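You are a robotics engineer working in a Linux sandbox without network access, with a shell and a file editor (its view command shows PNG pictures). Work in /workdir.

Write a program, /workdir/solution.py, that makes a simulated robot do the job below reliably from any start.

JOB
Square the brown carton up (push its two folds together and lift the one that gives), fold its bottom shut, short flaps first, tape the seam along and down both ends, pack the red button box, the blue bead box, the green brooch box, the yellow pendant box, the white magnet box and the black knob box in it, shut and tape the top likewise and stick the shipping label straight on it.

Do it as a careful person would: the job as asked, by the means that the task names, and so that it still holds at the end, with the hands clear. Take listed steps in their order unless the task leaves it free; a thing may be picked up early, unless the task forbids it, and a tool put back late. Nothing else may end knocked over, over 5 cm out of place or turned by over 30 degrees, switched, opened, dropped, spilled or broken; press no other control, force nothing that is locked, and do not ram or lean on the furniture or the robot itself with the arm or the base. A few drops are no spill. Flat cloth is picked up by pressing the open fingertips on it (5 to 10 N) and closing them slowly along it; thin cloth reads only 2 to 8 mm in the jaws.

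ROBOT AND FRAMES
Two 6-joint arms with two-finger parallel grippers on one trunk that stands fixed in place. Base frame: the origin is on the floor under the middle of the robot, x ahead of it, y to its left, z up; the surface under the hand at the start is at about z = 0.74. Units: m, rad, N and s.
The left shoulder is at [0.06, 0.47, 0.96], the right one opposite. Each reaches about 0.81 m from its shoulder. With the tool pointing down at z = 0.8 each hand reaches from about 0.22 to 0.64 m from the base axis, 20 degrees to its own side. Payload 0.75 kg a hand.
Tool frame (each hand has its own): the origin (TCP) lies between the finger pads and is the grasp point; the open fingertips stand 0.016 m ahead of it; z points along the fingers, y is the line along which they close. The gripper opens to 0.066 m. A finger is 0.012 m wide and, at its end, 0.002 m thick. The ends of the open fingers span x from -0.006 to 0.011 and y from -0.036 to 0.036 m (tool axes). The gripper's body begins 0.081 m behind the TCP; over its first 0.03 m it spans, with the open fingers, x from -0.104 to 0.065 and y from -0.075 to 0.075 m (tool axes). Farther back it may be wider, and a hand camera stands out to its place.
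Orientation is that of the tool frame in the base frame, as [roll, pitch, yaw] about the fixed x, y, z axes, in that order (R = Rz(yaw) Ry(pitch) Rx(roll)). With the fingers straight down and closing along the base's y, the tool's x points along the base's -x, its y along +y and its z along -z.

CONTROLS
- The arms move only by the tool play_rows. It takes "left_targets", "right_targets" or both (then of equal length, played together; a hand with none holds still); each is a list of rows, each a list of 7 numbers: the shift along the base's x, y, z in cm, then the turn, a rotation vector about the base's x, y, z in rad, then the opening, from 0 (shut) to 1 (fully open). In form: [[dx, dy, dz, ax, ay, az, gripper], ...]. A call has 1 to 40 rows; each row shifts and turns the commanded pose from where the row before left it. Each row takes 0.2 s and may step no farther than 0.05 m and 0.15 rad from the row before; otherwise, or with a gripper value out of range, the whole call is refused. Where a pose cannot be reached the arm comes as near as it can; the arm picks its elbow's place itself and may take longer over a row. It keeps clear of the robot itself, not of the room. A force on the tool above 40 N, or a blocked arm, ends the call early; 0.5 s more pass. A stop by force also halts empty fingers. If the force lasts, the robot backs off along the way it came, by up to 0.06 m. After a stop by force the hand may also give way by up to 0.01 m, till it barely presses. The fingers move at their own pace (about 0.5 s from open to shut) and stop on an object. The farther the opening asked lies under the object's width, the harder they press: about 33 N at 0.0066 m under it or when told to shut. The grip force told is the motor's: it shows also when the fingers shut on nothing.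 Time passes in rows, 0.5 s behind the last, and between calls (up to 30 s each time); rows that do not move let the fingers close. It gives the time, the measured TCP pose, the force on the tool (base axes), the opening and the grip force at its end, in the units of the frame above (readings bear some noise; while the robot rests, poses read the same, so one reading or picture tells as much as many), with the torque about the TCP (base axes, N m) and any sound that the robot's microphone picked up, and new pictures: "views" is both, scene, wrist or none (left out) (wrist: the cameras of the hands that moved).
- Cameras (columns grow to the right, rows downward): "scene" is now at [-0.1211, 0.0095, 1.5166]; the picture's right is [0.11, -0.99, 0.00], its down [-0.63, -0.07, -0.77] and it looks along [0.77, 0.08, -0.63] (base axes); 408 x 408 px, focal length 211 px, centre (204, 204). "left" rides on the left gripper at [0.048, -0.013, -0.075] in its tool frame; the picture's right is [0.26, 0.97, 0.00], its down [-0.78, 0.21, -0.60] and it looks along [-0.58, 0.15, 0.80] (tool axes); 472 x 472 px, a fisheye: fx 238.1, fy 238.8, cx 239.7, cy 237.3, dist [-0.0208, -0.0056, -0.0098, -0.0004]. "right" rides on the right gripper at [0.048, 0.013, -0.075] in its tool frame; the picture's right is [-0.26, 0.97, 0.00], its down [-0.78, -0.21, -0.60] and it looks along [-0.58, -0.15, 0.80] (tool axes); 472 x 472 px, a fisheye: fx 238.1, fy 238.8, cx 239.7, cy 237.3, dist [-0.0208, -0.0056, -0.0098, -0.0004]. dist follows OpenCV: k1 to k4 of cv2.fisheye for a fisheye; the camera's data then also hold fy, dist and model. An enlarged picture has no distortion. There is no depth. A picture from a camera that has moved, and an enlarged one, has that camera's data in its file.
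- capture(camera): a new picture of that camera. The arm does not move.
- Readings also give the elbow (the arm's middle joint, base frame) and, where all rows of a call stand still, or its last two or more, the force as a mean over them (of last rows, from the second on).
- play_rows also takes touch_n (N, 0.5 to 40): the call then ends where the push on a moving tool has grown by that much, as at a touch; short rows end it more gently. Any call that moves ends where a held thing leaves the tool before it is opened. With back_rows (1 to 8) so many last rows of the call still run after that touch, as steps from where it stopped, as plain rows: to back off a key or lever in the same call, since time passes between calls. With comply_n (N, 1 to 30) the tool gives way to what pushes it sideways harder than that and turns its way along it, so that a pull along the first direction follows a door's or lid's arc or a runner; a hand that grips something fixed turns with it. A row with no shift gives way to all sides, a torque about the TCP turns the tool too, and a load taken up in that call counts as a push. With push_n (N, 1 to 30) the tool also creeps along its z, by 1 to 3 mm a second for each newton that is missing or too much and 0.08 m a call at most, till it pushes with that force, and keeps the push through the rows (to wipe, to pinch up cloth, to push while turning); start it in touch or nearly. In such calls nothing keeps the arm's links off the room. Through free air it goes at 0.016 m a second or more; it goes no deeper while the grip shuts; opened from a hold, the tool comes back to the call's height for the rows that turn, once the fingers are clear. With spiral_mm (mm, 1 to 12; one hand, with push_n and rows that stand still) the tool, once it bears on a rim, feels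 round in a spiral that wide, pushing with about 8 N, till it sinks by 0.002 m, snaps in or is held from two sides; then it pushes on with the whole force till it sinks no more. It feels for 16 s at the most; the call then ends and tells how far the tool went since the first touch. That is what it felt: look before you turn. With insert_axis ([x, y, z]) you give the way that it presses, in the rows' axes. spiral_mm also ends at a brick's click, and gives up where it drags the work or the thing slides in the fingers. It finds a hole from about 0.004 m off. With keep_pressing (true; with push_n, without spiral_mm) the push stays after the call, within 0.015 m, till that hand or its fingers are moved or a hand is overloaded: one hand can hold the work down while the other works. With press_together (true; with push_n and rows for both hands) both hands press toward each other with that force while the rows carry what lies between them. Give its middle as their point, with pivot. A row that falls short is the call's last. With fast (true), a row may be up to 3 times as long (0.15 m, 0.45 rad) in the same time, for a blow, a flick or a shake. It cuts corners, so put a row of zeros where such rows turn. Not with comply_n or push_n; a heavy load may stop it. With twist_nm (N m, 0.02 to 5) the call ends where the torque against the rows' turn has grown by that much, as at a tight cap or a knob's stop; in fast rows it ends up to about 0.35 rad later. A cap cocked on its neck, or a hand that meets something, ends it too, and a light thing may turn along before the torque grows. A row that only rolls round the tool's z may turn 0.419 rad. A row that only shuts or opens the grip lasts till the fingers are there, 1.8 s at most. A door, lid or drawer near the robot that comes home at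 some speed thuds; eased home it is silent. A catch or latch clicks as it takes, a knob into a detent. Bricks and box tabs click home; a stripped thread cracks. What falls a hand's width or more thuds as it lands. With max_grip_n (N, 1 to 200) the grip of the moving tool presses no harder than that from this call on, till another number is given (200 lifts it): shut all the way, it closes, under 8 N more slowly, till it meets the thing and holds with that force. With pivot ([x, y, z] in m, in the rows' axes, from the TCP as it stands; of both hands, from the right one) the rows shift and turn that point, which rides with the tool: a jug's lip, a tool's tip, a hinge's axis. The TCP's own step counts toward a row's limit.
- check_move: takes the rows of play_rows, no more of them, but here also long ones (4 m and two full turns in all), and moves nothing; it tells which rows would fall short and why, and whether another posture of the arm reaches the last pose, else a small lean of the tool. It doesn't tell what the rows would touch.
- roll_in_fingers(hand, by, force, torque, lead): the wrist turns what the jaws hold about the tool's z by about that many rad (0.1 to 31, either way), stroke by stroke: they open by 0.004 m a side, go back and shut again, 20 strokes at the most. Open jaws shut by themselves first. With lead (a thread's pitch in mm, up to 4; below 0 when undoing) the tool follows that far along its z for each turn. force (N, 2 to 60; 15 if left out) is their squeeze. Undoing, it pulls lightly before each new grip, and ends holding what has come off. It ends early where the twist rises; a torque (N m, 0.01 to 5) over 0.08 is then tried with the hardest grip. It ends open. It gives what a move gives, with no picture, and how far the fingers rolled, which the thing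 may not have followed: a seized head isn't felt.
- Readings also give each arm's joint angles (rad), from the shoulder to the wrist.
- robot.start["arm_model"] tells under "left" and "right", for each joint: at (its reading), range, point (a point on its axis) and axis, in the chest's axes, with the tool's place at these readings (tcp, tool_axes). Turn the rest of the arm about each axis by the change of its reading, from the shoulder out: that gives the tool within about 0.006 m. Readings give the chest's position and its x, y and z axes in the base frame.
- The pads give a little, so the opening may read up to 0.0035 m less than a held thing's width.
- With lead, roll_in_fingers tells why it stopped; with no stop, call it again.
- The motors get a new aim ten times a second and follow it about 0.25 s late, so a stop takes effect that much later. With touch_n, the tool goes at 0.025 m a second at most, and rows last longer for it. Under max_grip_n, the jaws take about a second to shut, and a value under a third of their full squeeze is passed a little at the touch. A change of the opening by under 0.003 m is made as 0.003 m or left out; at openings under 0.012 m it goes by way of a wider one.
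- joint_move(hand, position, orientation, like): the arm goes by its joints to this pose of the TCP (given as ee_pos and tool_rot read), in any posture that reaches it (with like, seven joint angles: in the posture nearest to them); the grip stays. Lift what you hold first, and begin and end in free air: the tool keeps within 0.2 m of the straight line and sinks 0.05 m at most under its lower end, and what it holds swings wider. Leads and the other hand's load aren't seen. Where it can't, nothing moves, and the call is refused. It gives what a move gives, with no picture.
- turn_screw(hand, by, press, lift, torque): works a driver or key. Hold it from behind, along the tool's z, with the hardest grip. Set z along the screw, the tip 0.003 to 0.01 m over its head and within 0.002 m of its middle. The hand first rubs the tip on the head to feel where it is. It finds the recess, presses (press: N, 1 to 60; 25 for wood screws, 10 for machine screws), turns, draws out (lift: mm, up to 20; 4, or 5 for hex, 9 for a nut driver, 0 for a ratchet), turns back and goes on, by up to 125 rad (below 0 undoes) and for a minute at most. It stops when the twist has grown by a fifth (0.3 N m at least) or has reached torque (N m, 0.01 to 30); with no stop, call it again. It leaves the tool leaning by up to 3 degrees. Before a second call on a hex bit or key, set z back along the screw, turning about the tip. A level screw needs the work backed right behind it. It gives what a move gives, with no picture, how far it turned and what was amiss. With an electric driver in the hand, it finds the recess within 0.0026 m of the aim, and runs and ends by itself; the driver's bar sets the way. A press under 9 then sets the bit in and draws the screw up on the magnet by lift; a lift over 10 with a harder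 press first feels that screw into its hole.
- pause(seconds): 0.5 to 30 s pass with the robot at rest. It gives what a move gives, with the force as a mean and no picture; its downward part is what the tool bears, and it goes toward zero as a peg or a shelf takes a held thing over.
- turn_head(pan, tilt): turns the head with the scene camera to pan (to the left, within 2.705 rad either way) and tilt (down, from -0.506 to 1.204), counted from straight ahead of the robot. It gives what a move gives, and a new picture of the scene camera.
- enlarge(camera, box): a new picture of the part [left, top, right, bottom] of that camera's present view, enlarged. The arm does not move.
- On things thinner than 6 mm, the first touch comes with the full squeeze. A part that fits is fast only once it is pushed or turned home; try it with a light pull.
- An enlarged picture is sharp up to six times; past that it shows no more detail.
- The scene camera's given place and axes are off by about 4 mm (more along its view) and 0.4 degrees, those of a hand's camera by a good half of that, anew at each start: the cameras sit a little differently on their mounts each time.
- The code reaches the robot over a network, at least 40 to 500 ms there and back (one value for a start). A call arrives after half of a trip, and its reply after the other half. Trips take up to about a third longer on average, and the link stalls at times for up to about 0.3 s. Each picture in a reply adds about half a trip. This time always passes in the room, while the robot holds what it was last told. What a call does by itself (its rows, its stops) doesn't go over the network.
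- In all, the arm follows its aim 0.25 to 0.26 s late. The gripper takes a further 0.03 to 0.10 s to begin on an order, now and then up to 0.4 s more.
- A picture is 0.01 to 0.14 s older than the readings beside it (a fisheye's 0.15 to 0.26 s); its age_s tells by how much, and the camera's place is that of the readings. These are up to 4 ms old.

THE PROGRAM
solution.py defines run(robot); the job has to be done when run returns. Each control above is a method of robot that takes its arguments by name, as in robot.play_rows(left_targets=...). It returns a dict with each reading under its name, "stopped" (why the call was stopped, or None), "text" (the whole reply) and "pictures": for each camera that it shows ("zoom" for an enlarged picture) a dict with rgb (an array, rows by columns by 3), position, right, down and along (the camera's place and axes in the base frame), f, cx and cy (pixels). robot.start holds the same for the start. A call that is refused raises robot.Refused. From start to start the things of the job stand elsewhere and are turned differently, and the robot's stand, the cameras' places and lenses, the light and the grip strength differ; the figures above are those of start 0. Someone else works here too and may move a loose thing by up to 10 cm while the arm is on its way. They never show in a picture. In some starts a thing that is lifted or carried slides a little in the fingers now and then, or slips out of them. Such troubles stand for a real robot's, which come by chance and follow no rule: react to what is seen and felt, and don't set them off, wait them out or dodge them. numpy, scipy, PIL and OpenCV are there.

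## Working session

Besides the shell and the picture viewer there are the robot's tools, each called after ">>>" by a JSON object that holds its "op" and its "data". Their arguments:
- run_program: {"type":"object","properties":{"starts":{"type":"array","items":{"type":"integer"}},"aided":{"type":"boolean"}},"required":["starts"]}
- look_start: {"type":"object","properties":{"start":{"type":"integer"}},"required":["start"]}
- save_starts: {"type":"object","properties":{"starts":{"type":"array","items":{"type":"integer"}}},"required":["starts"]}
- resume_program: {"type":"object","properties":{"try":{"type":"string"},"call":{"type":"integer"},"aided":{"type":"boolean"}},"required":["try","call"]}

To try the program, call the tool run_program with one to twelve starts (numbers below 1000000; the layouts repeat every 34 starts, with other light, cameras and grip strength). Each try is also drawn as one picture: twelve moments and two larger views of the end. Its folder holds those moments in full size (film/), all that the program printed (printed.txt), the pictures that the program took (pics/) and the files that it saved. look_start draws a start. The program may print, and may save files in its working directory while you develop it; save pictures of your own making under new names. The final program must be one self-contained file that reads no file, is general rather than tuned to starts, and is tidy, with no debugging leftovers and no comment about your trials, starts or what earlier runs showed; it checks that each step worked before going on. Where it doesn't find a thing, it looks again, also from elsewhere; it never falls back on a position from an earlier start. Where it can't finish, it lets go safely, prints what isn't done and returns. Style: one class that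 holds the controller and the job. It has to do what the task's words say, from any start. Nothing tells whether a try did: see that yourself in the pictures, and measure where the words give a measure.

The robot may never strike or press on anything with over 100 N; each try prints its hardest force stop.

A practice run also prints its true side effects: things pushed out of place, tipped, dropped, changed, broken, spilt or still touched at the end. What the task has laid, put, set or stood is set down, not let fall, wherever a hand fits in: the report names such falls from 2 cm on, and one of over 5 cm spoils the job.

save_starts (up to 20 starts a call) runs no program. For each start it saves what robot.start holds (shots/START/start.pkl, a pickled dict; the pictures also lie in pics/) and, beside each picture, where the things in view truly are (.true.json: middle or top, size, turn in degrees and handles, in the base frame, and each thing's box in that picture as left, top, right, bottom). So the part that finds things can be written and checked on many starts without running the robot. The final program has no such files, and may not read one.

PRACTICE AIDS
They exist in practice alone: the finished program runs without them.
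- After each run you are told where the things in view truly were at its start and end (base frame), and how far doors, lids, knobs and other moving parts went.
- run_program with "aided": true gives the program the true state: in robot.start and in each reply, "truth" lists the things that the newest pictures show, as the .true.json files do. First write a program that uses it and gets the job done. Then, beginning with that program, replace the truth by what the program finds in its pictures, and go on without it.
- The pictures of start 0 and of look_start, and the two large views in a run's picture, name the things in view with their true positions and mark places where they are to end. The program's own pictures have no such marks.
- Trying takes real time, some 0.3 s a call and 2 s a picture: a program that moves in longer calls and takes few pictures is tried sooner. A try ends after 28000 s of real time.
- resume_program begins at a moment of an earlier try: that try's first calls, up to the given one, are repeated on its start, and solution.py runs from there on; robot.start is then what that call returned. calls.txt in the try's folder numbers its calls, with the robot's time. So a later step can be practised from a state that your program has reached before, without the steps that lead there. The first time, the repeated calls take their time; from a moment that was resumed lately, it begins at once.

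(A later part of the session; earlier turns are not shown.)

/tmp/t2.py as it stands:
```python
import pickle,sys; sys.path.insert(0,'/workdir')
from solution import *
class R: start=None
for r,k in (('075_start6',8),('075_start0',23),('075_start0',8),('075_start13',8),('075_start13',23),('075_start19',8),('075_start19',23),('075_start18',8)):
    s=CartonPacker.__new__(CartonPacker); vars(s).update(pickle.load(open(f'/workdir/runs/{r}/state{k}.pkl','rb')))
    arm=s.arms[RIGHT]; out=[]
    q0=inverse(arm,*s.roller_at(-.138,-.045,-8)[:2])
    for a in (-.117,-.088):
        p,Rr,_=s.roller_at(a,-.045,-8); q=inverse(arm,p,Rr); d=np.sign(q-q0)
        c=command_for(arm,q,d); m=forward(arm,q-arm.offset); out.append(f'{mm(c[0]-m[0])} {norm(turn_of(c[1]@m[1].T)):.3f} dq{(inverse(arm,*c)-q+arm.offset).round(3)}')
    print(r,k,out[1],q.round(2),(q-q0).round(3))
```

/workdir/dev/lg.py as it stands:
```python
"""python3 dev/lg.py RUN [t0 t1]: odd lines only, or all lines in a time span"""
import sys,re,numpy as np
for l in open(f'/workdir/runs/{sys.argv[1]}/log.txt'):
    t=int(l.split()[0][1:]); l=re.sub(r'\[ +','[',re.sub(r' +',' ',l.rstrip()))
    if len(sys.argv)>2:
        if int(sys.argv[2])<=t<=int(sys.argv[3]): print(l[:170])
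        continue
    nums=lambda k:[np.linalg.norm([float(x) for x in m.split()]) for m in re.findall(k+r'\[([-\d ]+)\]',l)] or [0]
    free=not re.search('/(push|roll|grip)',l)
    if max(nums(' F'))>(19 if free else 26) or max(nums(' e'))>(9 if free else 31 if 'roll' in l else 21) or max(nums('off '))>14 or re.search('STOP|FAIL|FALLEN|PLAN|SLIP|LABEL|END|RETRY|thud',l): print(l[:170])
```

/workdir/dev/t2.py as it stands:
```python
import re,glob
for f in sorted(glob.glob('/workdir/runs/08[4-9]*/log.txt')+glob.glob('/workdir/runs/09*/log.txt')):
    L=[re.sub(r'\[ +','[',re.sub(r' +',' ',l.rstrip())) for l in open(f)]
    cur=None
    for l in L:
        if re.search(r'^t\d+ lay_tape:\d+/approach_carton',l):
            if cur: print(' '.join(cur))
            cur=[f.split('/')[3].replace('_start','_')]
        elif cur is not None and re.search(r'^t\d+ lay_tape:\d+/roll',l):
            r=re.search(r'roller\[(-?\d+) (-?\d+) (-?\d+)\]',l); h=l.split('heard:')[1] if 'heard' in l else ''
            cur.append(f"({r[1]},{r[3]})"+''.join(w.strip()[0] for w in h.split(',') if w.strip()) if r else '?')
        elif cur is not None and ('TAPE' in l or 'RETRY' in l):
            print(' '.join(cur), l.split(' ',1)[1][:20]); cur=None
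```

```bash
cd /workdir && python3 dev/t2.py; grep -h "HELD\|== " runs/087_start41/log.txt | cut -c1-80 | head -40; sed -n 1,60p src/a_base.py
```

```text
084_0 (-110,-34)r (-90,25)r (-8,3)rrr (100,-2)rrr (106,-37)rr (106,-52) TAPE True
084_0 (-121,-80) RETRY stopped in row
084_0 (-110,-32)r (-92,24)r (-7,3)rrrr (98,0)rrr (103,-33)r (102,-52) TAPE True
084_10 (-111,-34)r (-92,28)r (-7,0)rrr (97,-7)rrr (105,-35)rr (104,-52) TAPE True
084_10 (-109,-31)rr (-93,24)r (-9,6)rrr (99,3)rrr (101,-35)r (100,-53) TAPE True
084_11 (-108,-30)r (-92,27)r (-6,-1)rrr (96,-9)rrr (103,-35)r (102,-52) TAPE True
084_11 (-110,-32)r (-90,25)r (-6,-1)rrrr (94,-13)rrr (100,-33)r (99,-51) TAPE True
084_12 (-115,-35)r (-93,19)r (-5,5)rrr (101,2)rrr (105,-35)rr (105,-54) TAPE True
084_12 (-112,-32)r (-91,24)r (-9,8)rrr (91,9)rrr (106,-34)rr (105,-51)sr TAPE True
084_5 (-113,-38)r (-94,26)r (-7,-2)rrr (98,-14)rrr (106,-36)r (106,-55) RETRY the tape does 
084_5 (-113,-33)r (-92,24)r (-9,10)rrrr (101,3)rrr (102,-35)r (102,-53) TAPE True
084_5 (-111,-32)r (-93,25)r (-6,3)rrrr (99,-1)rrr (101,-30)rr (101,-48)sr TAPE True
084_7 (-110,-34)r (-92,28)r (-5,0)rrr (99,-6)rrr (105,-35)rr (104,-52) TAPE True
084_8 (-108,-32)r (-92,28)r (-6,-2)rrrr (94,-14)rrs (101,-34)r (100,-52) RETRY the tape does 
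084_8 (-109,-37)r (-93,21)rr (-7,7)rrr (101,-4)rrr (102,-32)r (102,-49) TAPE True
084_8 (-109,-31)r (-94,25)r (-6,-1)rrrr (98,-9)rrr (104,-34)r (104,-51)sr TAPE True
084_9 (-112,-33)r (-90,29)r (-4,3)rrr (100,-4)rrr (107,-35)rr (107,-53) TAPE True
084_9 (-112,-33)r (-92,25)r (-7,5)rrrr (93,6)rrr (107,-34)rr (106,-53)sr TAPE True
086_2 (-110,-34)rr (-91,23)r (-5,6)rrr (85,6)rrr (105,-34)rr (104,-53) TAPE True
086_3 (-115,-32)r (-91,28)r (-6,5)rrrr (89,6)rrr (107,-31)rr (106,-49) TAPE True
086_3 (-113,-34)r (-92,25)r (-9,6)rrr (89,6)rrr (106,-35)r (105,-52) RETRY the held thing
086_3 (-122,-85) RETRY stopped in row
086_3 RETRY stopped in row
086_47 (-106,-33)r (-91,25) (-6,-4)srrr (69,-2)rrr (105,-37)r (104,-51) RETRY the tape does 
086_47 (-103,-38)r (-94,17)r (-8,2)rrrr (76,3)rrr (108,-36)r (108,-55) TAPE True
086_48 (-114,-33)r (-92,28)r (-10,-2)rrr (76,1)rrr (103,-33)r (103,-51) TAPE True
086_7 (-110,-33)rr (-91,24)r (-6,-1)rrr (77,1)rrr (99,-34)r (99,-52) TAPE True
087_36 (-111,-33)r (-92,28)r (-6,-2)rrrr (76,1)rrr (104,-34)r (104,-52) RETRY the held thing
087_40 (-111,-34)rr (-91,28)r (-5,3)rrrr (85,3)rrr (107,-34)rr (106,-52) TAPE True
087_40 (-112,-33)r (-92,23)r (-7,6)rrr (99,1)rrr RETRY the held thing
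087_41 (-106,-32) (-91,28) (-9,-1)rrrr (76,1)rrr (100,-34)r (99,-52) RETRY the tape does 
087_41 (-107,-33) (-93,25) (-7,-2)rrrr (84,-4)rr (98,-34) (96,-51) RETRY the tape does 
087_41 (-105,-33) (-93,30) (-8,2)rrrr (78,4)rrr (97,-35) (96,-52) RETRY the tape does 
087_41 (-103,-35) (-90,19) (-10,-2)rrrr (74,0)rr (97,-34)r (97,-52) RETRY the tape does 
087_45 (-105,-30) (-94,30) (-5,-6)rrrr (71,-4)rr (97,-31) (97,-49) RETRY the tape does 
087_45 (-102,-28) (-95,31) (-5,-6)rrrr (81,-9)rr (97,-35) (96,-52) RETRY the tape does 
087_46 (-108,-35)rr (-91,28)r (-6,3)rrrr (83,5)rrr (102,-35)r (102,-51) TAPE True
087_51 (-111,-36)r (-91,25)r (-6,4)rrrr (83,5)rrr (104,-39)rr (103,-52) TAPE True
087_52 (-110,-33)r (-93,25)r (-6,1)rrrr (81,2)rrr (103,-36)r (101,-54) TAPE True
t0 == 0 calibrate real 0
t66 == 1 survey real 185
t66 == 2 square_up real 271
t222 == 3 stand_up real 405
t248 == 4 fold_flaps real 437
t302 == 5 shut_end real 539
t336 == 6 fetch_gun real 580
t354 == 7 lay_tape real 604
t355   HELD [ 36 -17  24] beta 47.9
t372   HELD [ 38 -17  12] beta 29.1
t377   HELD [ 38 -17  12] beta 29.0
t422   HELD [ 39 -17  13] beta 32.6
t476   HELD [ 38 -17  20] beta 40.2
t494   HELD [ 40 -17  15] beta 29.5
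t499   HELD [ 40 -17  15] beta 29.5
t545   HELD [ 41 -17  18] beta 32.4
t597   HELD [ 43 -17  24] beta 41.3
t615   HELD [ 51 -17  20] beta 30.4
t620   HELD [ 51 -17  18] beta 29.5
t666   HELD [ 54 -17  21] beta 30.5
t718   HELD [ 55 -17  31] beta 38.9
t735   HELD [ 58 -17  24] beta 31.3
t740   HELD [ 58 -17  25] beta 30.7
"""Squares up a flat carton, tapes its bottom, packs six boxes, tapes its top and labels it.

Lengths are in metres, joint angles in radians and all other angles in degrees.
A waypoint is (position, axes, opening), where None keeps what the hand has.
A block is (centre, axes, half sizes); things and arms are modelled as lists of blocks.
The carton's length lies along u, at the heading phi; v is level and points to the right of u.
"""
from contextlib import suppress
from itertools import islice, product, takewhile
from types import SimpleNamespace

import cv2
import numpy as np
from scipy.ndimage import map_coordinates
from scipy.optimize import minimize
from scipy.spatial.transform import Rotation

LEFT, RIGHT = 'left', 'right'
SIDE = {LEFT: 1, RIGHT: -1}
UP = np.array([0.0, 0.0, 1.0])

TABLE, BOARD, FEEDER = 0.74, 0.752, 0.827
LENGTH, WIDTH, HEIGHT, FLAP, CARD = 0.21, 0.15, 0.096, 0.075, 0.004
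LYING, INVERTED, UPRIGHT = 'lying', 'inverted', 'upright'
RIM = {INVERTED: 0.912, UPRIGHT: 0.839}
TAPING_HEADING = 149
NEAR_FLAP, LEFT_FLAP, FAR_FLAP, RIGHT_FLAP = range(4)
GUN, LABEL = 'tape gun', 'shipping label'
# The boxes in their order, with the colours of their lids as shares of the white of their stickers.
BOXES = {'red button box': (0.75, 0.28, 0.24), 'blue bead box': (0.29, 0.45, 0.72),
         'green brooch box': (0.34, 0.57, 0.38), 'yellow pendant box': (0.92, 0.77, 0.22),
         'white magnet box': (0.97, 0.98, 1.0), 'black knob box': (0.23, 0.23, 0.23)}
BOX_HALF = np.array([0.026, 0.026, 0.017])
# The places in the carton as (column, row), in the order in which they are filled.
SLOTS, COLUMN, ROW = [(column, row) for row in (1, -1) for column in (1, -1, 0)], 0.056, 0.036
LABEL_HALF, LABEL_ASIDE = np.array([0.057, 0.038, 0.0003]), -0.026
# Places on the tape gun: x runs toward its nose and z up, as it lies on its board.
GUN_GRIP = np.array([-0.038, -0.017, -0.009])
GUN_ROLL = np.array([0.038, 0.0105, 0.0])
GUN_ROLLER = np.array([0.141, -0.051, 0.0])
GUN_HALF_HEIGHT = 0.029
# How far the fingers lean toward the gun's nose, for the arm to reach all of the seam.
GUN_LEAN = {INVERTED: 26, UPRIGHT: 32}


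# ---------------------------------------------------------------- geometry

def vec(*parts):
    return np.array(parts, float)


def norm(a):
    return np.linalg.norm(a, axis=-1)


def unit(a):
    return a / (norm(a)[..., None] + 1e-12)


def sin(angle):
```

```bash
cd /workdir && python3 dev/lg.py 087_start41 372 445 | cut -c1-170; echo; grep -n "== 7" runs/087_start52/log.txt; python3 dev/lg.py 087_start52 | grep -A22 "== 7" | cut -c1-170
```

```text
t372 HELD [38 -17 12] beta 29.1
t375 lay_tape:1561/approach_carton r[538 -156 1117] e[-2 2 -1] F[-10 -3 -8] w22.0 roller[-147 -70 29] q5 0.85
t375 LOOK lay_tape:1561/approach_carton inv [390 0] phi150 th92 f[50 85 50 86] q0.23 off [0 0] err[4 0] -0 2 inv tf[48 87 50 87] tilt[1 1 1]
t377 HELD [38 -17 12] beta 29.0
t383 hold_top:1542/travel l[322 38 1009] e[-1 -1 0] F[0 -2 4]
t384 hold_top:1543/arrive l[323 39 989] e[1 0 0] F[1 -2 3]
t386 hold_top:1544/push l[323 35 933] e[0 -3 15] F[-2 -1 17]
t389 lay_tape:1567/move r[564 -91 1028] e[2 -1 -1] F[3 0 0] w22.0 roller[-137 1 -61] q5 0.66
t390 lay_tape:1568/move r[554 -86 1039] e[-1 0 -1] F[10 5 -5] w22.0 roller[-127 -1 -50] q5 0.65
t393 lay_tape:1570/roll r[529 -73 1059] e[8 -7 2] F[4 -2 -9] w22.8 roller[-106 0 -32] q5 0.60
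t396 lay_tape:1572/roll r[524 -68 1117] e[1 -1 6] F[-1 0 -9] w22.0 roller[-91 1 28] q5 0.72
t397 lay_tape:1573/move r[529 -70 1109] e[0 1 2] F[-9 -6 -7] w22.0 roller[-96 1 20] q5 0.72
t402 lay_tape:1575/roll r[462 -40 1082] e[0 -2 16] F[9 4 2] w24.0 roller[-9 -1 -1] q5 0.52 heard: rip, rip, rip, rip
t405 let_go_of_top:1547/move l[447 148 1019] e[0 -1 1] F[-7 4 -3]
t407 hold_top:1542/travel l[469 34 1006] e[-1 1 0] F[-12 8 -3] w0.0
t408 hold_top:1543/arrive l[470 32 985] e[0 -1 0] F[2 -1 3] w0.0
t410 hold_top:1544/push l[471 29 932] e[1 -4 17] F[1 -1 12] w0.0
t415 lay_tape:1580/roll r[372 12 1091] e[2 -3 18] F[5 4 2] w24.0 roller[76 1 1] q5 0.28 heard: rip, rip, rip
t419 lay_tape:1581/move r[185 127 1057] e[0 0 2] F[1 -11 -4] w22.0 roller[103 1 22] q5 0.99
t421 let_go_of_top:1547/move l[448 151 1019] e[1 2 1] F[9 -4 2]
t422 HELD [39 -17 13] beta 32.6
t422 LOOK lay_tape:1585/find_carton inv [390 0] phi150 th92 f[90 90 90 90] q0.22 off [0 0] err[4 0] 0 2 inv tf[90 90 90 90] tilt[1 1 0]
t427 hold_top:1542/travel l[421 2 1009] e[0 0 1] F[-9 8 -2]
t428 hold_top:1543/arrive l[422 1 989] e[0 -2 1] F[4 -3 4]
t430 hold_top:1544/push l[423 -1 932] e[1 -4 15] F[2 -2 17]
t432 lay_tape:1587/arrive r[165 142 1020] e[1 1 -2] F[0 3 -2] w22.0 roller[128 1 -17] q5 1.08
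t434 lay_tape:1587/arrive r[165 139 1022] e[0 -1 0] F[0 12 -6] w22.0 roller[127 -1 -15] q5 1.08
t436 lay_tape:1588/roll r[192 125 1007] e[-8 4 -1] F[-4 3 0] w24.0 roller[100 3 -34] q5 0.99 heard: rip
t437 lay_tape:1590/roll r[194 124 992] e[-7 4 0] F[-5 5 0] w24.0 roller[99 3 -52] q5 0.98
t445 lay_tape:1591/move r[308 -113 1196] e[1 1 0] F[-4 -4 -11] w22.0 roller[50 -150 100] q5 0.73 heard: snap

112:t281 == 7 lay_tape real 488
```

```bash
cd /workdir && cat > dev/t2.py <<'EOF'
import re,glob,sys
pats=sys.argv[1:] or ['087']
for f in sorted(sum((glob.glob(f'/workdir/runs/{p}*/log.txt') for p in pats),[])):
    L=[re.sub(r'\[ +','[',re.sub(r' +',' ',l.rstrip())) for l in open(f)]
    cur=None; beta=''; w0=0
    for l in L:
        if 'HELD' in l:
            beta=l.split('beta')[1].strip()[:2]
            if cur is not None and len(cur)==1: cur.append('b'+beta)
        if re.search(r'^t\d+ lay_tape:\d+/approach_carton',l):
            if cur: print(' '.join(cur))
            cur=[f.split('/')[3].replace('_start','_')]; w0=float(re.search(r' w([\d.]+)',l)[1]); cur[0]+=f' w{w0}'
        elif cur is not None and re.search(r'^t\d+ (lay_tape:\d+/roll|press_roller|roll_tape)',l):
            r=re.search(r'roller\[(-?\d+) (-?\d+) (-?\d+)\]',l); h=l.split('heard:')[1] if 'heard' in l else ''
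            w=re.search(r' w([\d.]+)',l)
            cur.append(f"({r[1]},{r[3]}|{float(w[1])-w0:.1f})"+''.join(w.strip()[0] for w in h.split(',') if w.strip()) if r and w else '?')
        elif cur is not None and ('TAPE' in l or 'RETRY' in l):
            print(' '.join(cur), l.split(' ',1)[1][:12]); cur=None
EOF
python3 dev/t2.py 086 087; grep -h -o "right_grasp_force[^,]*" runs/087_start41/calls.txt | head -2; head -c 600 runs/087_start41/calls.txt
```

```text
086_2 w21.6 b25 (-110,-34|0.8)rr (-91,23|0.0)r (-5,6|1.2)rrr (85,6|1.2)rrr (105,-34|1.6)rr (104,-53|1.6) TAPE True
086_3 w21.8 b24 (-115,-32|0.3)r (-91,28|0.0)r (-6,5|0.6)rrrr (89,6|0.6)rrr (107,-31|1.2)rr (106,-49|1.2) TAPE True
086_3 w21.8 b31 (-113,-34|0.6)r (-92,25|0.0)r (-9,6|0.6)rrr (89,6|0.6)rrr (106,-35|1.2)r (105,-52|1.2) RETRY the he
086_3 w21.8 b48 (-122,-85|0.0) RETRY stoppe
086_3 w21.8 RETRY stoppe
086_47 w21.8 b30 (-106,-33|1.0)r (-91,25|0.0) (-6,-4|3.0)srrr (69,-2|2.6)rrr (105,-37|2.6)r (104,-51|2.6) RETRY the ta
086_47 w22.1 b43 (-103,-38|1.3)r (-94,17|0.0)r (-8,2|1.7)rrrr (76,3|1.7)rrr (108,-36|1.7)r (108,-55|1.7) TAPE True
086_48 w21.8 b32 (-114,-33|0.6)r (-92,28|0.0)r (-10,-2|1.9)rrr (76,1|1.9)rrr (103,-33|1.6)r (103,-51|1.6) TAPE True
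086_7 w21.8 b29 (-110,-33|0.6)rr (-91,24|0.0)r (-6,-1|1.9)rrr (77,1|1.9)rrr (99,-34|1.9)r (99,-52|1.9) TAPE True
087_36 w21.8 b29 (-111,-33|0.6)r (-92,28|0.0)r (-6,-2|2.1)rrrr (76,1|2.1)rrr (104,-34|1.7)r (104,-52|1.7) RETRY the he
087_40 w21.9 b25 (-111,-34|0.5)rr (-91,28|0.0)r (-5,3|1.1)rrrr (85,3|1.1)rrr (107,-34|1.1)rr (106,-52|1.1) TAPE True
087_40 w21.9 b31 (-112,-33|0.5)r (-92,23|0.0)r (-7,6|0.5)rrr (99,1|0.5)rrr RETRY the he
087_41 w22.0 b29 (-106,-32|0.8) (-91,28|0.0) (-9,-1|2.0)rrrr (76,1|2.0)rrr (100,-34|2.0)r (99,-52|2.0) RETRY the ta
087_41 w22.0 b29 (-107,-33|1.2) (-93,25|0.0) (-7,-2|2.0)rrrr (84,-4|2.0)rr (98,-34|2.8) (96,-51|2.8) RETRY the ta
087_41 w22.0 b29 (-105,-33|1.2) (-93,30|-0.4) (-8,2|1.6)rrrr (78,4|1.6)rrr (97,-35|2.8) (96,-52|2.8) RETRY the ta
087_41 w21.6 b30 (-103,-35|1.6) (-90,19|0.0) (-10,-2|2.4)rrrr (74,0|2.4)rr (97,-34|2.4)r (97,-52|2.4) RETRY the ta
087_45 w22.0 b27 (-105,-30|0.9) (-94,30|0.0) (-5,-6|2.8)rrrr (71,-4|2.8)rr (97,-31|2.5) (97,-49|2.8) RETRY the ta
087_45 w22.0 b29 (-102,-28|0.9) (-95,31|0.0) (-5,-6|2.2)rrrr (81,-9|1.9)rr (97,-35|2.2) (96,-52|2.2) RETRY the ta
087_46 w22.0 b29 (-108,-35|0.7)rr (-91,28|0.0)r (-6,3|1.4)rrrr (83,5|1.1)rrr (102,-35|1.4)r (102,-51|1.4) TAPE True
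087_51 w21.8 b27 (-111,-36|0.8)r (-91,25|0.0)r (-6,4|1.2)rrrr (83,5|1.2)rrr (104,-39|1.7)rr (103,-52|1.7) TAPE True
087_52 w21.9 b25 (-110,-33|0.3)r (-93,25|0.0)r (-6,1|1.5)rrrr (81,2|1.5)rrr (103,-36|1.9)r (101,-54|1.9) TAPE True
1 5.1 s play_rows
2 6.4 s turn_head
3 6.7 s enlarge
4 7.0 s enlarge
5 7.3 s enlarge
6 7.6 s enlarge
7 12.0 s play_rows
8 13.2 s pause
9 13.4 s capture
10 14.7 s pause
11 14.8 s capture
12 18.3 s play_rows
13 19.5 s pause
14 19.6 s capture
15 20.9 s pause
16 21.1 s capture
17 24.5 s play_rows
18 25.7 s pause
19 25.9 s capture
20 27.2 s pause
21 27.4 s capture
22 29.8 s play_rows
23 30.9 s pause
24 31.1 s capture
25 32.4 s pause
26 32.6 s capture
27 37.2 s play_rows
28 38.4 s pause
29 38.6 s capture
30 39.9 s pause
31 40.1 s capture
32 42.9 s play_rows
33 44.1 s pause
34 44.3 s capture
35 45.5 s
```

```bash
cd /workdir && grep -n "^t[0-9]* ==\|RETRY\|SHOVE\|FAILED" runs/087_start46/log.txt | cut -c1-150 | tail -22; grep -n "^t[0-9]* ==\|RETRY\|SHOVE\|FAILED" runs/087_start52/log.txt | cut -c1-150 | tail -12; cat dev/x3.py; cat dev/dv.py
```

```text
109:t294 == 6 fetch_gun real 531
116:t312 == 7 lay_tape real 551
157:t410 == 8 return_gun real 735
162:t421 == 9 lay_on_side real 751
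179:t455 == 10 set_upright real 798
188:t471 == 11 spread_flaps real 820
196:t487 SHOVE
204:t504 == 12 pack_box real 857
220:t532 == 13 pack_box real 894
235:t560 == 14 pack_box real 928
251:t588 == 15 pack_box real 963
267:t618 == 16 pack_box real 1003
276:t635 RETRY the held thing left the tool ['pack_box:1779', 'stow_box:1759']
307:t711 == 17 pack_box real 1117
316:t728 RETRY the held thing left the tool ['pack_box:1779', 'stow_box:1759']
335:t793 RETRY the hand cannot get at the black knob box ['pick_box:1682', 'approach:1059']
354:t865 == 18 fold_flaps real 1298
373:t913 RETRY the left hand does not get over the near flap ['fold_flaps:1317']
411:t984 RETRY the left hand missed the flap ['fold_flaps:1319', 'pinch_card:1261']
442:t1041 RETRY the left hand missed the flap ['fold_flaps:1319', 'pinch_card:1261']
472:t1096 RETRY the left hand missed the flap ['fold_flaps:1319', 'pinch_card:1261']
483:t1112 FAILED 18 RuntimeError('the left hand missed the flap') ['fold_flaps:1319', 'pinch_card:1261'] upr [353  63] phi87 th88 f[-35  87  -1   0] t
88:t234 == 5 shut_end real 423
104:t262 == 6 fetch_gun real 461
112:t281 == 7 lay_tape real 488
149:t357 == 8 return_gun real 641
154:t373 == 9 lay_on_side real 664
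172:t404 == 10 set_upright real 705
182:t419 == 11 spread_flaps real 727
190:t433 SHOVE
199:t454 RETRY the carton does not go to its place ['spread_flaps:2121', 'shift_carton:1389']
226:t502 SHOVE
232:t512 RETRY the right hand cannot reach [ 0.48 -0.09  0.82] ['spread_flaps:2121', 'shift_carton:1384']
246:t540 FAILED 11 RuntimeError('the carton cannot be found') ['seek_carton:2051', 'seek_carton:1095'] upr [404  82] phi43 th91 f[-27   1 -38   0] til
class Slip(Own):
    """injects drops: BOXDROPS boxes, and the gun in each taping with the chances GUNDROP"""
    def survey(s):
        super().survey(); s.rng = np.random.default_rng(int(s.gun.centre[0] * 1e7) + SEED); s.arm_drops()
    def spread_flaps(s):
        super().spread_flaps()
        if s.rng.random() < SHOVE:
            s.say('SHOVE'); s.shift_carton(s.packing_spot + vec(s.rng.uniform(0.02, 0.07), s.rng.uniform(-0.05, -0.02), 0), 90 + s.rng.uniform(-15, 15))
    def arm_drops(s):
        s.plan = {n: s.rng.uniform(1, 27) for n in s.rng.choice(list(BOXES), BOXDROPS, replace=False)}
        s.plan.update({st: s.rng.uniform(1, GUNROWS) for st, p in zip((INVERTED, UPRIGHT), GUNDROP) if s.rng.random() < p})
    def play(s, paths, touching=(), **k):
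        h, key = (LEFT, s.held_box.name) if s.held_box else (RIGHT, s.carton.stance) if s.held_gun else (None, None)
        if h in paths and key in getattr(s, 'plan', {}) and not (h == RIGHT and touching):
            if s.plan[key] < len(paths[h]):
                n = int(s.plan.pop(key)) + 1; q = paths[h][n - 1][0]; s.say('SLIP', key, caller(), n, len(paths[h]))
                Own.play(s, {h: paths[h][:n] + [(q, .95 if h == LEFT else .55)] * 4 + [(q, 0)] * 4}, SIDE, max_grip_n=200)
                raise RuntimeError('the held thing left the tool')
            s.plan[key] -= len(paths[h])
        super().play(paths, touching, **k)
SHOVE = globals().get('SHOVE', 0); SEED = globals().get('SEED', 0); GUNROWS = globals().get('GUNROWS', 70)
"""python3 dev/dv.py RUN [indices...] -> v.png of data.pkl views; no indices lists them"""
import sys,pickle,cv2,numpy as np
d=pickle.load(open(f'/workdir/runs/{sys.argv[1]}/data.pkl','rb'))
if len(sys.argv)<3: print(' | '.join(f"{i} {e['kind'][:6]} {e['tag'].split(':')[0]}" for i,e in enumerate(d))); sys.exit()
ims=[cv2.resize(cv2.imdecode(v.rgb,1)[...,::-1],(408,408)) for i in sys.argv[2:] for v in d[int(i)]['views']]
n=min(len(ims),4) if len(ims) not in (5,6,9) else 3
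while len(ims)%n: ims.append(ims[0]*0)
cv2.imwrite('/workdir/v.png',np.vstack([np.hstack(ims[i:i+n]) for i in range(0,len(ims),n)]))
```

```bash
cd /workdir && python3 dev/lg.py 087_start46 865 990 | cut -c1-175 | grep -v "step_aside\|/travel"
```

```text
t865 FALLEN black kn [374 35 775] phi106 up[-0.2 1. 0. ] q24 true [360 31 783] 115 cpu9
t865 == 18 fold_flaps real 1298
t880 straighten_flaps:1793/approach_carton l[296 106 971] e[0 1 2] F[5 -5 0] w55.6 r[498 -33 969] e[-2 -1 0] F[-6 -5 -1] w56.0
t880 LOOK straighten_flaps:1793/approach_carton upr [385 35] phi96 th88 f[-7 0 -38 -2] q0.20 off [-1 -1] err[4 -3] 1 -3 upr tf[-35 0 -33 0] tilt[1 1 1]
t882 straighten_flaps:1794/arrive l[296 90 937] e[-1 0 -2] F[1 -1 3] w55.6 r[497 -18 937] e[-1 0 -2] F[4 2 2] w56.0
t883 straighten_flaps:1794/arrive l[296 90 940] e[-1 0 1] F[4 -6 -1] w55.6 r[498 -18 936] e[0 0 -3] F[0 -1 -2] w56.0
t886 straighten_flaps:1795/push_both l[308 65 888] e[2 -1 -1] F[-4 5 1] w0.0 r[469 2 901] e[5 -2 12] F[13 11 1] w2.4
t888 pinch_card:1259/grip r[468 2 901] e[5 -2 12] F[12 10 2] w2.4
t890 straighten_flaps:1797/grip l[311 66 889] e[5 0 0] F[-2 4 1] w45.8
t891 straighten_flaps:1798/move l[304 106 970] e[4 0 1] F[0 0 -4] w45.8
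t891 LOOK straighten_flaps:1799/find_carton upr [388 31] phi95 th88 f[-10 0 2 0] q0.17 off [3 -4] err[5 -6] -1 -3 upr tf[-35 0 1 0] tilt[0 1 1]
t896 crease_left_flap:1286/arrive l[430 180 910] e[1 -1 2] F[2 0 2] w0.0
t898 crease_left_flap:1286/arrive l[429 181 907] e[0 1 -1] F[1 0 3] w0.0
t904 crease_left_flap:1287/push l[437 102 840] e[1 -1 3] F[1 -3 5] w0.0
t906 crease_left_flap:1289/move l[435 160 971] e[4 1 1] F[-1 0 -4] w0.0
t906 LOOK crease_left_flap:1290/find_carton upr [387 32] phi96 th91 f[-19 56 0 0] q0.22 off [-1 3] err[5 -4] -0 -0 upr tf[-35 56 0 0] tilt[1 1 1]
t909 fold_flaps:1314/arrive l[274 129 957] e[-3 -1 -1] F[4 -5 0] w39.9
t910 fold_flaps:1314/arrive l[279 128 958] e[2 -1 0] F[-5 4 0] w39.9
t913 fold_flaps:1315/push l[289 110 917] e[-14 -6 14] F[-21 13 20] w35.7
t913 RETRY the left hand does not get over the near flap ['fold_flaps:1317']
t914 free_hands:1870/push l[285 111 920] e[-5 1 3] F[3 -4 1] w33.3
t916 free_hands:1875/grip l[284 111 920] e[-5 1 3] F[4 -4 -2] w53.2
t918 free_hands:1878/move l[286 110 1010] e[-4 0 3] F[0 0 -5] w53.2
t919 free_hands:1878/move l[291 110 1009] e[2 0 2] F[-3 3 0] w53.2
t920 free_hands:1870/push r[467 0 905] e[-1 -1 3] F[2 3 -4] w2.4
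t922 free_hands:1875/grip r[467 -1 906] e[0 -2 4] F[0 0 -4] w22.4
t924 free_hands:1878/move r[470 -1 994] e[3 -2 2] F[-14 -11 -5] w22.4
t925 free_hands:1878/move r[465 3 994] e[-2 2 2] F[10 9 1] w22.4
t930 LOOK attempt:1902/seek_carton upr [389 31] phi96 th91 f[27 56 -8 0] q0.26 off [2 -1] err[5 -3] -0 -0 upr tf[27 56 -9 0] tilt[1 0 1]
t937 shift_carton:1381/approach_carton l[455 194 860] e[-1 1 -1] F[-7 4 1] r[320 -136 861] e[-1 -4 -1] F[2 2 4]
t937 LOOK shift_carton:1381/approach_carton upr [389 31] phi96 th91 f[27 56 -8 0] q0.27 off [0 0] err[5 -3] -0 -0 upr tf[-32 56 -9 0] tilt[1 1 1]
t939 shift_carton:1382/arrive l[455 148 823] e[1 1 2] F[-6 5 2] r[323 -85 823] e[0 0 1] F[-3 -5 2]
t940 shift_carton:1382/arrive l[456 146 821] e[2 0 -1] F[-8 7 2]
t943 shift_carton:1383/push_both l[444 156 825] e[25 22 3] F[23 5 -4] r[302 -31 821] e[-9 3 0] F[-14 -20 8]
t945 shift_carton:1384/move_both l[448 205 862] e[-2 1 1] F[8 -4 -3] r[280 -102 862] e[0 2 0] F[2 6 -2]
t948 LOOK shift_carton:1388/find_carton upr [366 56] phi83 th91 f[27 56 -8 0] q0.20 off [1 6] err[3 -4] -2 3 upr tf[-25 56 -9 0] tilt[1 1 1]
t950 straighten_flaps:1793/approach_carton l[326 141 971] e[1 0 2] F[-5 4 0] w56.0 r[437 -35 965] e[-1 -1 -4] F[-7 -7 -2] w56.0
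t950 LOOK straighten_flaps:1793/approach_carton upr [366 56] phi83 th91 f[27 56 -8 0] q0.20 off [0 0] err[3 -4] -2 3 upr tf[-25 56 -9 0] tilt[1 1 1]
t953 straighten_flaps:1794/arrive l[322 126 937] e[-1 0 -2] F[2 0 2] w56.0 r[440 -17 940] e[0 2 1] F[-7 -7 -1] w56.0
t954 straighten_flaps:1794/arrive r[439 -18 943] e[0 0 4] F[8 8 0] w56.0
t957 straighten_flaps:1795/push_both l[295 104 891] e[-1 0 2] F[4 -5 -3] w0.0 r[439 6 889] e[4 -1 0] F[11 7 0] w2.4
t959 pinch_card:1259/grip r[439 6 889] e[4 -1 0] F[10 7 -1] w2.4
t960 straighten_flaps:1797/grip l[294 104 890] e[-2 0 1] F[2 -1 -4] w46.2
t962 straighten_flaps:1798/move l[306 142 970] e[0 -1 1] F[0 0 -4] w46.5
t962 LOOK straighten_flaps:1799/find_carton upr [363 60] phi84 th91 f[24 59 -2 -2] q0.21 off [-3 4] err[4 -2] -1 3 upr tf[-34 56 -1 0] tilt[1 1 1]
t966 crease_left_flap:1286/arrive l[436 202 910] e[0 1 2] F[1 0 3] w0.0
t972 crease_left_flap:1287/push l[429 122 838] e[0 -3 1] F[-1 -3 6] w0.0
t974 crease_left_flap:1289/move l[434 179 972] e[0 -1 2] F[0 -1 -4] w0.0
t974 LOOK crease_left_flap:1290/find_carton upr [363 58] phi85 th88 f[37 60 -2 1] q0.22 off [0 -3] err[4 -5] -0 0 upr tf[-34 62 -1 0] tilt[1 1 1]
t977 fold_flaps:1314/arrive l[299 170 962] e[1 -2 0] F[5 -5 -2] w39.2
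t980 fold_flaps:1315/push l[295 159 899] e[-2 2 -3] F[-1 2 2] w33.3
t982 fold_flaps:1318/push l[301 139 865] e[6 -3 12] F[3 4 19] w29.7
t984 pinch_card:1259/grip l[298 140 855] e[3 -1 3] F[3 -2 7] w0.0
t984 RETRY the left hand missed the flap ['fold_flaps:1319', 'pinch_card:1261']
t985 free_hands:1870/push l[298 141 855] e[0 0 0] F[0 -2 -2] w0.0
t987 free_hands:1875/grip l[300 142 856] e[2 1 1] F[2 0 -2] w19.6
t989 free_hands:1878/move l[299 142 942] e[1 1 -3] F[0 0 -5] w19.9
t990 free_hands:1878/move l[297 139 947] e[-1 -1 2] F[-2 0 -5] w19.9
```

```bash
cd /workdir && python3 dev/lg.py 087_start52 430 540 | cut -c1-175 | grep -v "step_aside\|/travel\|free_hands"; for r in runs/084_start{0,10,11,12} runs/087_start40; do grep -h "LOOK straighten_flaps.*find_carton" $r/log.txt | cut -c1-190; done
```

```text
t431 spread_flaps:1651/move_both l[419 38 974] e[1 -3 1] F[0 0 -5] w0.0 r[315 22 976] e[-1 1 3] F[-1 0 -6] w0.0
t433 LOOK spread_flaps:1654/find_carton upr [370 33] phi88 th88 f[-32 0 -33 1] q0.24 off [3 1] err[-6 2] 2 -2 upr tf[-34 0 -33 0] tilt[1 0 1]
t433 SHOVE
t438 shift_carton:1381/approach_carton l[463 188 859] e[0 1 1] F[-12 4 1] r[276 -123 854] e[-1 0 -4] F[1 1 2]
t438 LOOK shift_carton:1381/approach_carton upr [370 33] phi88 th88 f[-32 0 -33 1] q0.25 off [0 0] err[-6 2] 2 -2 upr tf[-34 0 -30 0] tilt[1 0 1]
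t440 shift_carton:1382/arrive l[451 138 819] e[-3 -3 0] F[-10 5 2] r[286 -76 818] e[1 0 0] F[-1 -5 3]
t441 shift_carton:1382/arrive l[455 144 819] e[1 3 1] F[-12 5 2]
t444 shift_carton:1383/push_both l[458 123 815] e[12 16 -3] F[-4 13 4] r[340 -74 818] e[-2 -1 0] F[-3 -3 -3]
t445 shift_carton:1384/move_both l[472 179 856] e[1 -1 -2] F[12 -5 -3] r[316 -146 858] e[0 0 0] F[3 5 -4]
t454 LOOK shift_carton:1388/find_carton upr [397 19] phi95 th88 f[-32 0 -33 1] q0.23 off [3 2] err[-7 1] 2 -2 upr tf[-34 0 -33 0] tilt[1 1 1]
t454 RETRY the carton does not go to its place ['spread_flaps:2121', 'shift_carton:1389']
t466 LOOK attempt:1902/seek_carton upr [398 21] phi95 th88 f[-36 0 -30 -1] q0.25 off [1 2] err[-5 3] 1 -2 upr tf[-34 0 -30 0] tilt[1 1 1]
t477 shift_carton:1381/approach_carton l[471 185 857] e[-2 -1 -1] F[-10 4 1] r[322 -146 859] e[-2 -2 1] F[-4 -5 2]
t477 LOOK shift_carton:1381/approach_carton upr [398 21] phi95 th88 f[-36 0 -30 -1] q0.25 off [0 0] err[-5 3] 2 -2 upr tf[-34 0 -29 0] tilt[1 0 1]
t479 shift_carton:1382/arrive l[470 138 818] e[1 0 0] F[-11 4 2] r[326 -96 818] e[-1 0 0] F[-3 -5 3]
t482 shift_carton:1383/push_both l[434 132 817] e[12 14 -1] F[13 3 -4] r[307 -59 817] e[-2 -3 -2] F[-2 -1 -2]
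t484 shift_carton:1384/move_both l[455 191 858] e[2 2 0] F[11 -5 -4] r[278 -125 860] e[1 3 2] F[2 6 -4]
t488 LOOK shift_carton:1388/find_carton upr [369 34] phi92 th88 f[-36 0 -30 -1] q0.22 off [4 3] err[-5 3] 1 -2 upr tf[-36 0 -29 0] tilt[1 0 1]
t491 spread_flaps:1648/approach_carton l[416 45 972] e[-4 2 -1] F[-8 7 -2] w0.0 r[319 23 972] e[1 -1 -1] F[-6 -7 -1] w0.0
t491 LOOK spread_flaps:1648/approach_carton upr [369 34] phi92 th88 f[-36 0 -30 -1] q0.19 off [0 0] err[-5 3] 1 -2 upr tf[-34 0 -29 0] tilt[1 0 1]
t494 spread_flaps:1649/arrive l[421 41 908] e[1 -2 0] F[1 -2 3] w0.0 r[318 25 907] e[0 1 -1] F[1 2 3] w0.0
t495 spread_flaps:1649/arrive l[419 46 906] e[-1 2 -1] F[8 -8 -1] w0.0
t498 spread_flaps:1650/push_both l[489 42 872] e[3 -4 11] F[-5 2 7] w0.0 r[254 23 869] e[2 1 9] F[2 0 11] w0.0
t500 spread_flaps:1651/move_both l[421 42 973] e[2 -1 0] F[-1 2 -6] w0.0 r[319 24 976] e[1 0 3] F[0 -1 -6] w0.0
t502 LOOK spread_flaps:1654/find_carton upr [369 34] phi92 th88 f[-36 0 -38 0] q0.23 off [0 0] err[-6 3] 1 -2 upr tf[-36 0 -35 0] tilt[0 1 1]
t502 SHOVE
t508 shift_carton:1381/approach_carton l[277 188 858] e[1 -1 0] F[1 -1 2] r[463 -121 856] e[1 0 -2] F[-11 -5 1]
t508 LOOK shift_carton:1381/approach_carton upr [369 34] phi92 th88 f[-36 0 -38 0] q0.23 off [0 0] err[-6 3] 1 -2 upr tf[-36 0 -35 0] tilt[0 1 1]
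t510 shift_carton:1382/arrive l[282 143 819] e[-3 1 1] F[-2 5 4] r[453 -73 817] e[0 1 -2] F[-12 -8 2]
t511 shift_carton:1382/arrive l[287 142 818] e[2 0 0] F[-4 5 3] r[453 -73 819] e[0 2 1] F[13 7 -3]
t512 shift_carton:1383/push_both l[311 97 817] e[-3 1 -1] F[-7 14 10] r[456 -77 819] e[9 -13 1] F[-10 -13 3]
t512 RETRY the right hand cannot reach [0.48 -0.09 0.82] ['spread_flaps:2121', 'shift_carton:1384']
t540 LOOK attempt:1902/seek_carton upr [369 34] phi92 th88 f[-36 0 -38 0] q0.23 off [0 0] err[-35 -49] 49 -2 upr tf[-27 1 -38 0] tilt[14 14 57]
t540 FAILED 11 RuntimeError('the carton cannot be found') ['seek_carton:2051', 'seek_carton:1095'] upr [404 82] phi43 th91 f[-27 1 -38 0] tilt[14 14 57] age0
t668   LOOK straighten_flaps:1522/find_carton upr [371  48] phi90 th88 f[-13   0   0   2] q0.19 off [2 2] err[ 1 -1] 1 -3 upr tf[-14   0   1   0] tilt[0 0 1]
t596   LOOK straighten_flaps:1522/find_carton upr [362  48] phi90 th88 f[-13   1   1   0] q0.16 off [-1 -3] err[-3  0] 1 -2 upr tf[-14   0   0   0] tilt[1 1 1]
t621   LOOK straighten_flaps:1522/find_carton upr [374  50] phi90 th88 f[-13   0  -2   6] q0.18 off [ 1 -3] err[-2 -2] 1 -3 upr tf[-14   0  -1   0] tilt[0 1 1]
t607   LOOK straighten_flaps:1522/find_carton upr [364  44] phi88 th87 f[-14   1  -1   0] q0.19 off [  0 -10] err[ 3 -7] -1 -4 upr tf[-15   0   0   0] tilt[0 0 1]
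t996   LOOK straighten_flaps:1799/find_carton upr [369  46] phi92 th88 f[-13   1  -2   1] q0.17 off [-2  0] err[-4 -6] 2 -4 upr tf[-13   0  -1   0] tilt[1 1 1]
```

```bash
cd /workdir && cat dev/vis.py; sed -n 60,310p src/a_base.py | grep -v '^$' | sed -n 45,200p
```

```text
import sys,pickle,glob,time; sys.path.insert(0,'/workdir')
import solution as S
from solution import *
cv2.setNumThreads(1)
def load(run): return pickle.load(open(f'/workdir/runs/{run}/data.pkl','rb'))
def raw(e,k=0):
    v=e['views'][k]; return changed(v,rgb=cv2.imdecode(v.rgb,1))
def view_of(e,k=0,noload=False):
    body=[b for h in SIDE for b in (e['body'][h][:11]+e['body'][h][-1:] if noload else e['body'][h])]
    return with_edges(raw(e,k),body)
def draw(v,*shapes,k=2):
    im=cv2.resize(v.rgb[...,::-1],None,fx=k,fy=k,interpolation=cv2.INTER_CUBIC)
    if hasattr(v,'clear'): im[cv2.resize(v.clear,None,fx=k,fy=k)==0,0]=160
    for sh,col in zip(shapes,((0,255,0),(255,0,255))):
        m,s=outline(sh,v,10); a,b=project(v,m-.2*s)[0],project(v,m+.2*s)[0]
        for p,q in zip(a,b): cv2.line(im,tuple(int(x) for x in ((p+.5)*k-.5).round()),tuple(int(x) for x in ((q+.5)*k-.5).round()),col,1)
    return im
def sheet(ims,n=3):
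    ims=[cv2.resize(i,ims[0].shape[1::-1]) for i in ims]; n=min(n,len(ims))
    while len(ims)%n: ims.append(ims[0]*0)
    cv2.imwrite('/workdir/v.png',np.vstack([np.hstack(ims[i:i+n]) for i in range(0,len(ims),n)]))
    """Points spread over blocks."""
    points = []
    for centre, axes, half in blocks:
        steps = [np.linspace(-h, h, int(2 * h / spacing) + 2) for h in half]
        points.append(centre + np.stack(np.meshgrid(*steps), -1).reshape(-1, 3) @ axes.T)
    return np.vstack(points)
def distances(points, blocks):
    centres, axes, halves = stacked(blocks)
    local = (points[None] - centres[:, None]) @ axes
    return norm(np.maximum(np.abs(local) - halves[:, None], 0)).min(0)
def clearance(points, blocks):
    return distances(points, blocks).min()
# ---------------------------------------------------------------- the things
ROOM = [block((0.25, -0.9, 0.6), (1.0, 0.9, TABLE)),
        block((-0.2, -0.7, 0.6), (0.18, 0.7, 0.83)),
        block((0.68, -0.3, TABLE), (0.8, 0.35, 1.0))]
def changed(thing, **changes):
    return SimpleNamespace(**{**vars(thing), **changes})
def loose(name, centre, phi=0):
    """A box, the gun or the label; `rest` tells how it is tipped, as it may be after a fall."""
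    return SimpleNamespace(name=name, centre=centre, phi=phi, rest=np.eye(3), home=None, lost_at=None)
def axes_of(thing):
    return rot_z(thing.phi) @ thing.rest
def placed_thing(thing, origin, phi):
    return changed(thing, centre=origin + rot_z(phi) @ thing.centre, phi=thing.phi + phi)
def same_place(thing, before):
    return norm(thing.centre - before.centre) < 0.012 and abs(wrap(thing.phi - before.phi, 90)) < 6
def carton_blocks(carton):
    """The four walls, the four flaps of the end that is worked on, and those of the other end."""
    u, v = level_axes(carton.phi)
    if carton.stance == LYING:
        across, end, height = UP, -v, TABLE + CARD + WIDTH / 2 * sin(carton.theta)
    else:
        across, end, height = v, UP, RIM[carton.stance] - HEIGHT / 2
    middle = carton.centre + height * UP
    slant = sin(carton.theta) * across - cos(carton.theta) * u
    facing = cos(carton.theta) * across + sin(carton.theta) * u
    sides = [(-WIDTH / 2 * slant, u, -across), (LENGTH / 2 * u, slant, facing),
             (WIDTH / 2 * slant, u, across), (-LENGTH / 2 * u, slant, -facing)]
    blocks = [(middle + place + CARD / 2 * out, np.c_[along, end, out],
               vec(WIDTH if i % 2 else LENGTH, HEIGHT, CARD) / 2)
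              for i, (place, along, out) in enumerate(sides)]
    for way, angles in ((end, carton.flaps), (-end, [90 * (carton.stance == UPRIGHT)] * 4)):
        for i, ((place, along, out), angle) in enumerate(zip(sides, angles)):
            hinge = middle + place + CARD / 2 * out + (HEIGHT / 2 - i % 2 * CARD) * way
            reach, face = cos(angle) * way - sin(angle) * out, cos(angle) * out + sin(angle) * way
            blocks.append((hinge + FLAP / 2 * reach, np.c_[along, reach, face],
                           vec(WIDTH - 0.01 if i % 2 else LENGTH - 0.006, FLAP, CARD) / 2))
    return blocks
def gun_blocks(origin, axes):
    """The handle, the roll and the nose."""
    return placed([block((-0.1535, -0.028, -0.016), (-0.024, -0.006, 0.016)),
                   *[(GUN_ROLL, rot_z(a), vec(0.051, 0.021, GUN_HALF_HEIGHT)) for a in (0, 45, 90, 135)],
                   block((0.09, -0.063, -0.029), (0.153, -0.02, 0.029))], origin, axes)
def blocks_of(thing):
    """The room that a box, the gun or the label on its feeder takes up."""
    if thing.name == GUN:
        return gun_blocks(thing.centre, axes_of(thing))
    feeder = block((-0.033, -0.06, BOARD - FEEDER), (0.087, 0.06, -0.001))
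    return placed([feeder if thing.name == LABEL else block(-BOX_HALF, BOX_HALF)], thing.centre, axes_of(thing))
def resting(thing, height):
    """The thing raised or lowered till it rests on a level surface."""
    return changed(thing, centre=thing.centre + (height - skin(blocks_of(thing))[:, 2].min()) * UP)
# ---------------------------------------------------------------- the arms
JOINT_LOW = vec(-3.054, -1.815, 0.035, -3.054, -1.8326, -3.054)
JOINT_HIGH = vec(3.054, 1.2217, 3.1067, 3.054, 2.199, 3.054)
UPPER_ARM, FOREARM, HAND, FULL_OPENING = vec(0.0596, 0, 0.3), 0.3, 0.2, 0.066
HAND_BLOCKS = [block((-0.028, -0.078, -0.1), (0.028, 0.078, -0.075)),
               block((0.028, -0.025, -0.095), (0.065, 0.025, -0.07)),
               block((-0.118, -0.026, -0.14), (-0.065, 0.026, -0.093)),
               block((-0.065, -0.015, -0.14), (0, 0.015, -0.11)),
               block((-0.03, -0.03, -0.2), (0.03, 0.03, -0.1))]
def linkage(arm, q):
    """The tool's position and axes, the elbow, the wrist and the forearm's axes."""
    a = np.degrees(q) * vec(-arm.side, 1, 1, -arm.side, 1, -arm.side)
    upper = rot_z(a[0]) @ rot_y(a[1])
    elbow = arm.shoulder + upper @ UPPER_ARM
    fore = upper @ rot_y(a[2]) @ rot_z(a[3])
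    wrist = elbow + FOREARM * fore[:, 2]
    tool = fore @ rot_y(a[4]) @ rot_z(a[5])
    return wrist + HAND * tool[:, 2], tool, elbow, wrist, fore
def forward(arm, q):
    return linkage(arm, q)[:2]
def inverse(arm, position, axes, near=None):
    """Joint angles of a pose, those closest to `near` if it is given; None if out of reach."""
    wrist = position - HAND * axes[:, 2] - arm.shoulder
    upper, crook = norm(UPPER_ARM), np.arctan2(UPPER_ARM[0], UPPER_ARM[2])
    stretch = (wrist @ wrist - upper ** 2 - FOREARM ** 2) / (2 * upper * FOREARM)
    if abs(stretch) > 1:
        return None
    bend, pan = np.arccos(stretch), np.arctan2(wrist[1], wrist[0])
    pitch = np.arctan2(norm(wrist[:2]), wrist[2]) - np.arctan2(FOREARM * np.sin(bend), upper + FOREARM * stretch)
    m = (rot_z(np.degrees(pan)) @ rot_y(np.degrees(pitch + bend))).T @ axes
    q = vec(-arm.side * pan, pitch - crook, bend + crook, -arm.side * np.arctan2(m[1, 2], m[0, 2]),
            np.arccos(np.clip(m[2, 2], -1, 1)), -arm.side * np.arctan2(m[2, 1], -m[2, 0]))
    if near is not None:
        twins = [near + wrap(t - near, 2 * np.pi) for t in (q, q * vec(1, 1, 1, 1, -1, 1) + np.pi * vec(0, 0, 0, 1, 0, 1))]
        q = min(twins, key=lambda t: np.abs(t - near).sum())
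    return q
def in_range(q):
    return q is not None and bool(np.all(q > JOINT_LOW) and np.all(q < JOINT_HIGH))
def command_for(arm, q, drift):
    """The pose to order so that the soft joints, last moved the way of `drift`, come to rest at q."""
    _, tool, elbow, wrist, fore = linkage(arm, q)
    level = rot_z(np.degrees(-arm.side * q[0]))[:, 1]
    axles = np.array([0 * UP, level, level, -arm.side * fore[:, 2], fore[:, 1], -arm.side * tool[:, 2]])
    def moment(lever):
        return axles @ vec(-lever[1], lever[0], 0)
    upper = moment(elbow - arm.shoulder) * vec(0, 1, 0, 0, 0, 0)
    lower = moment(wrist - elbow) * vec(0, 1, 1, 0, 0, 0)
    own = 25.4 * upper + 17.8 * lower + moment(tool @ vec(-0.15, 0, 1.1))
    gun = arm.laden * (upper + lower + moment(tool @ vec(0.04, -0.018, 0.235)))
    friction = vec(3.7, 8.4, 6.2, 2.7, 4.6, 4.2) + vec(0, 1.3, 0.6, 2.7, 0.5, 0) * np.abs(own + 4 * gun)
    sag = vec(0, 2.4, 1.1, 6.6, 2.5, 68) * own + vec(0, 17.3, 8.7, 110, 38, 540) * gun
    return forward(arm, q + (drift * friction - sag) / 1000 - arm.offset)
def hand_blocks(opening):
    """The gripper in its own frame; each finger is three blocks that taper toward the tip."""
    gap = FULL_OPENING / 2 * opening
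    fingers = [block((-wide, s * gap, back), (wide, s * (gap + thick), front))
               for s in (1, -1)
               for wide, thick, back, front in ((0.008, 0.006, -0.006, 0.016), (0.017, 0.014, -0.03, -0.006),
                                                (0.027, 0.024, -0.075, -0.03))]
    return HAND_BLOCKS + fingers
def arm_blocks(arm, q, opening, load=()):
    position, tool, elbow, wrist, fore = linkage(arm, q)
    forearm = ((elbow + wrist) / 2, fore, vec(0.025, 0.04, FOREARM / 2 + 0.025))
    return placed(hand_blocks(opening) + list(load), position, tool) + [forearm]
```

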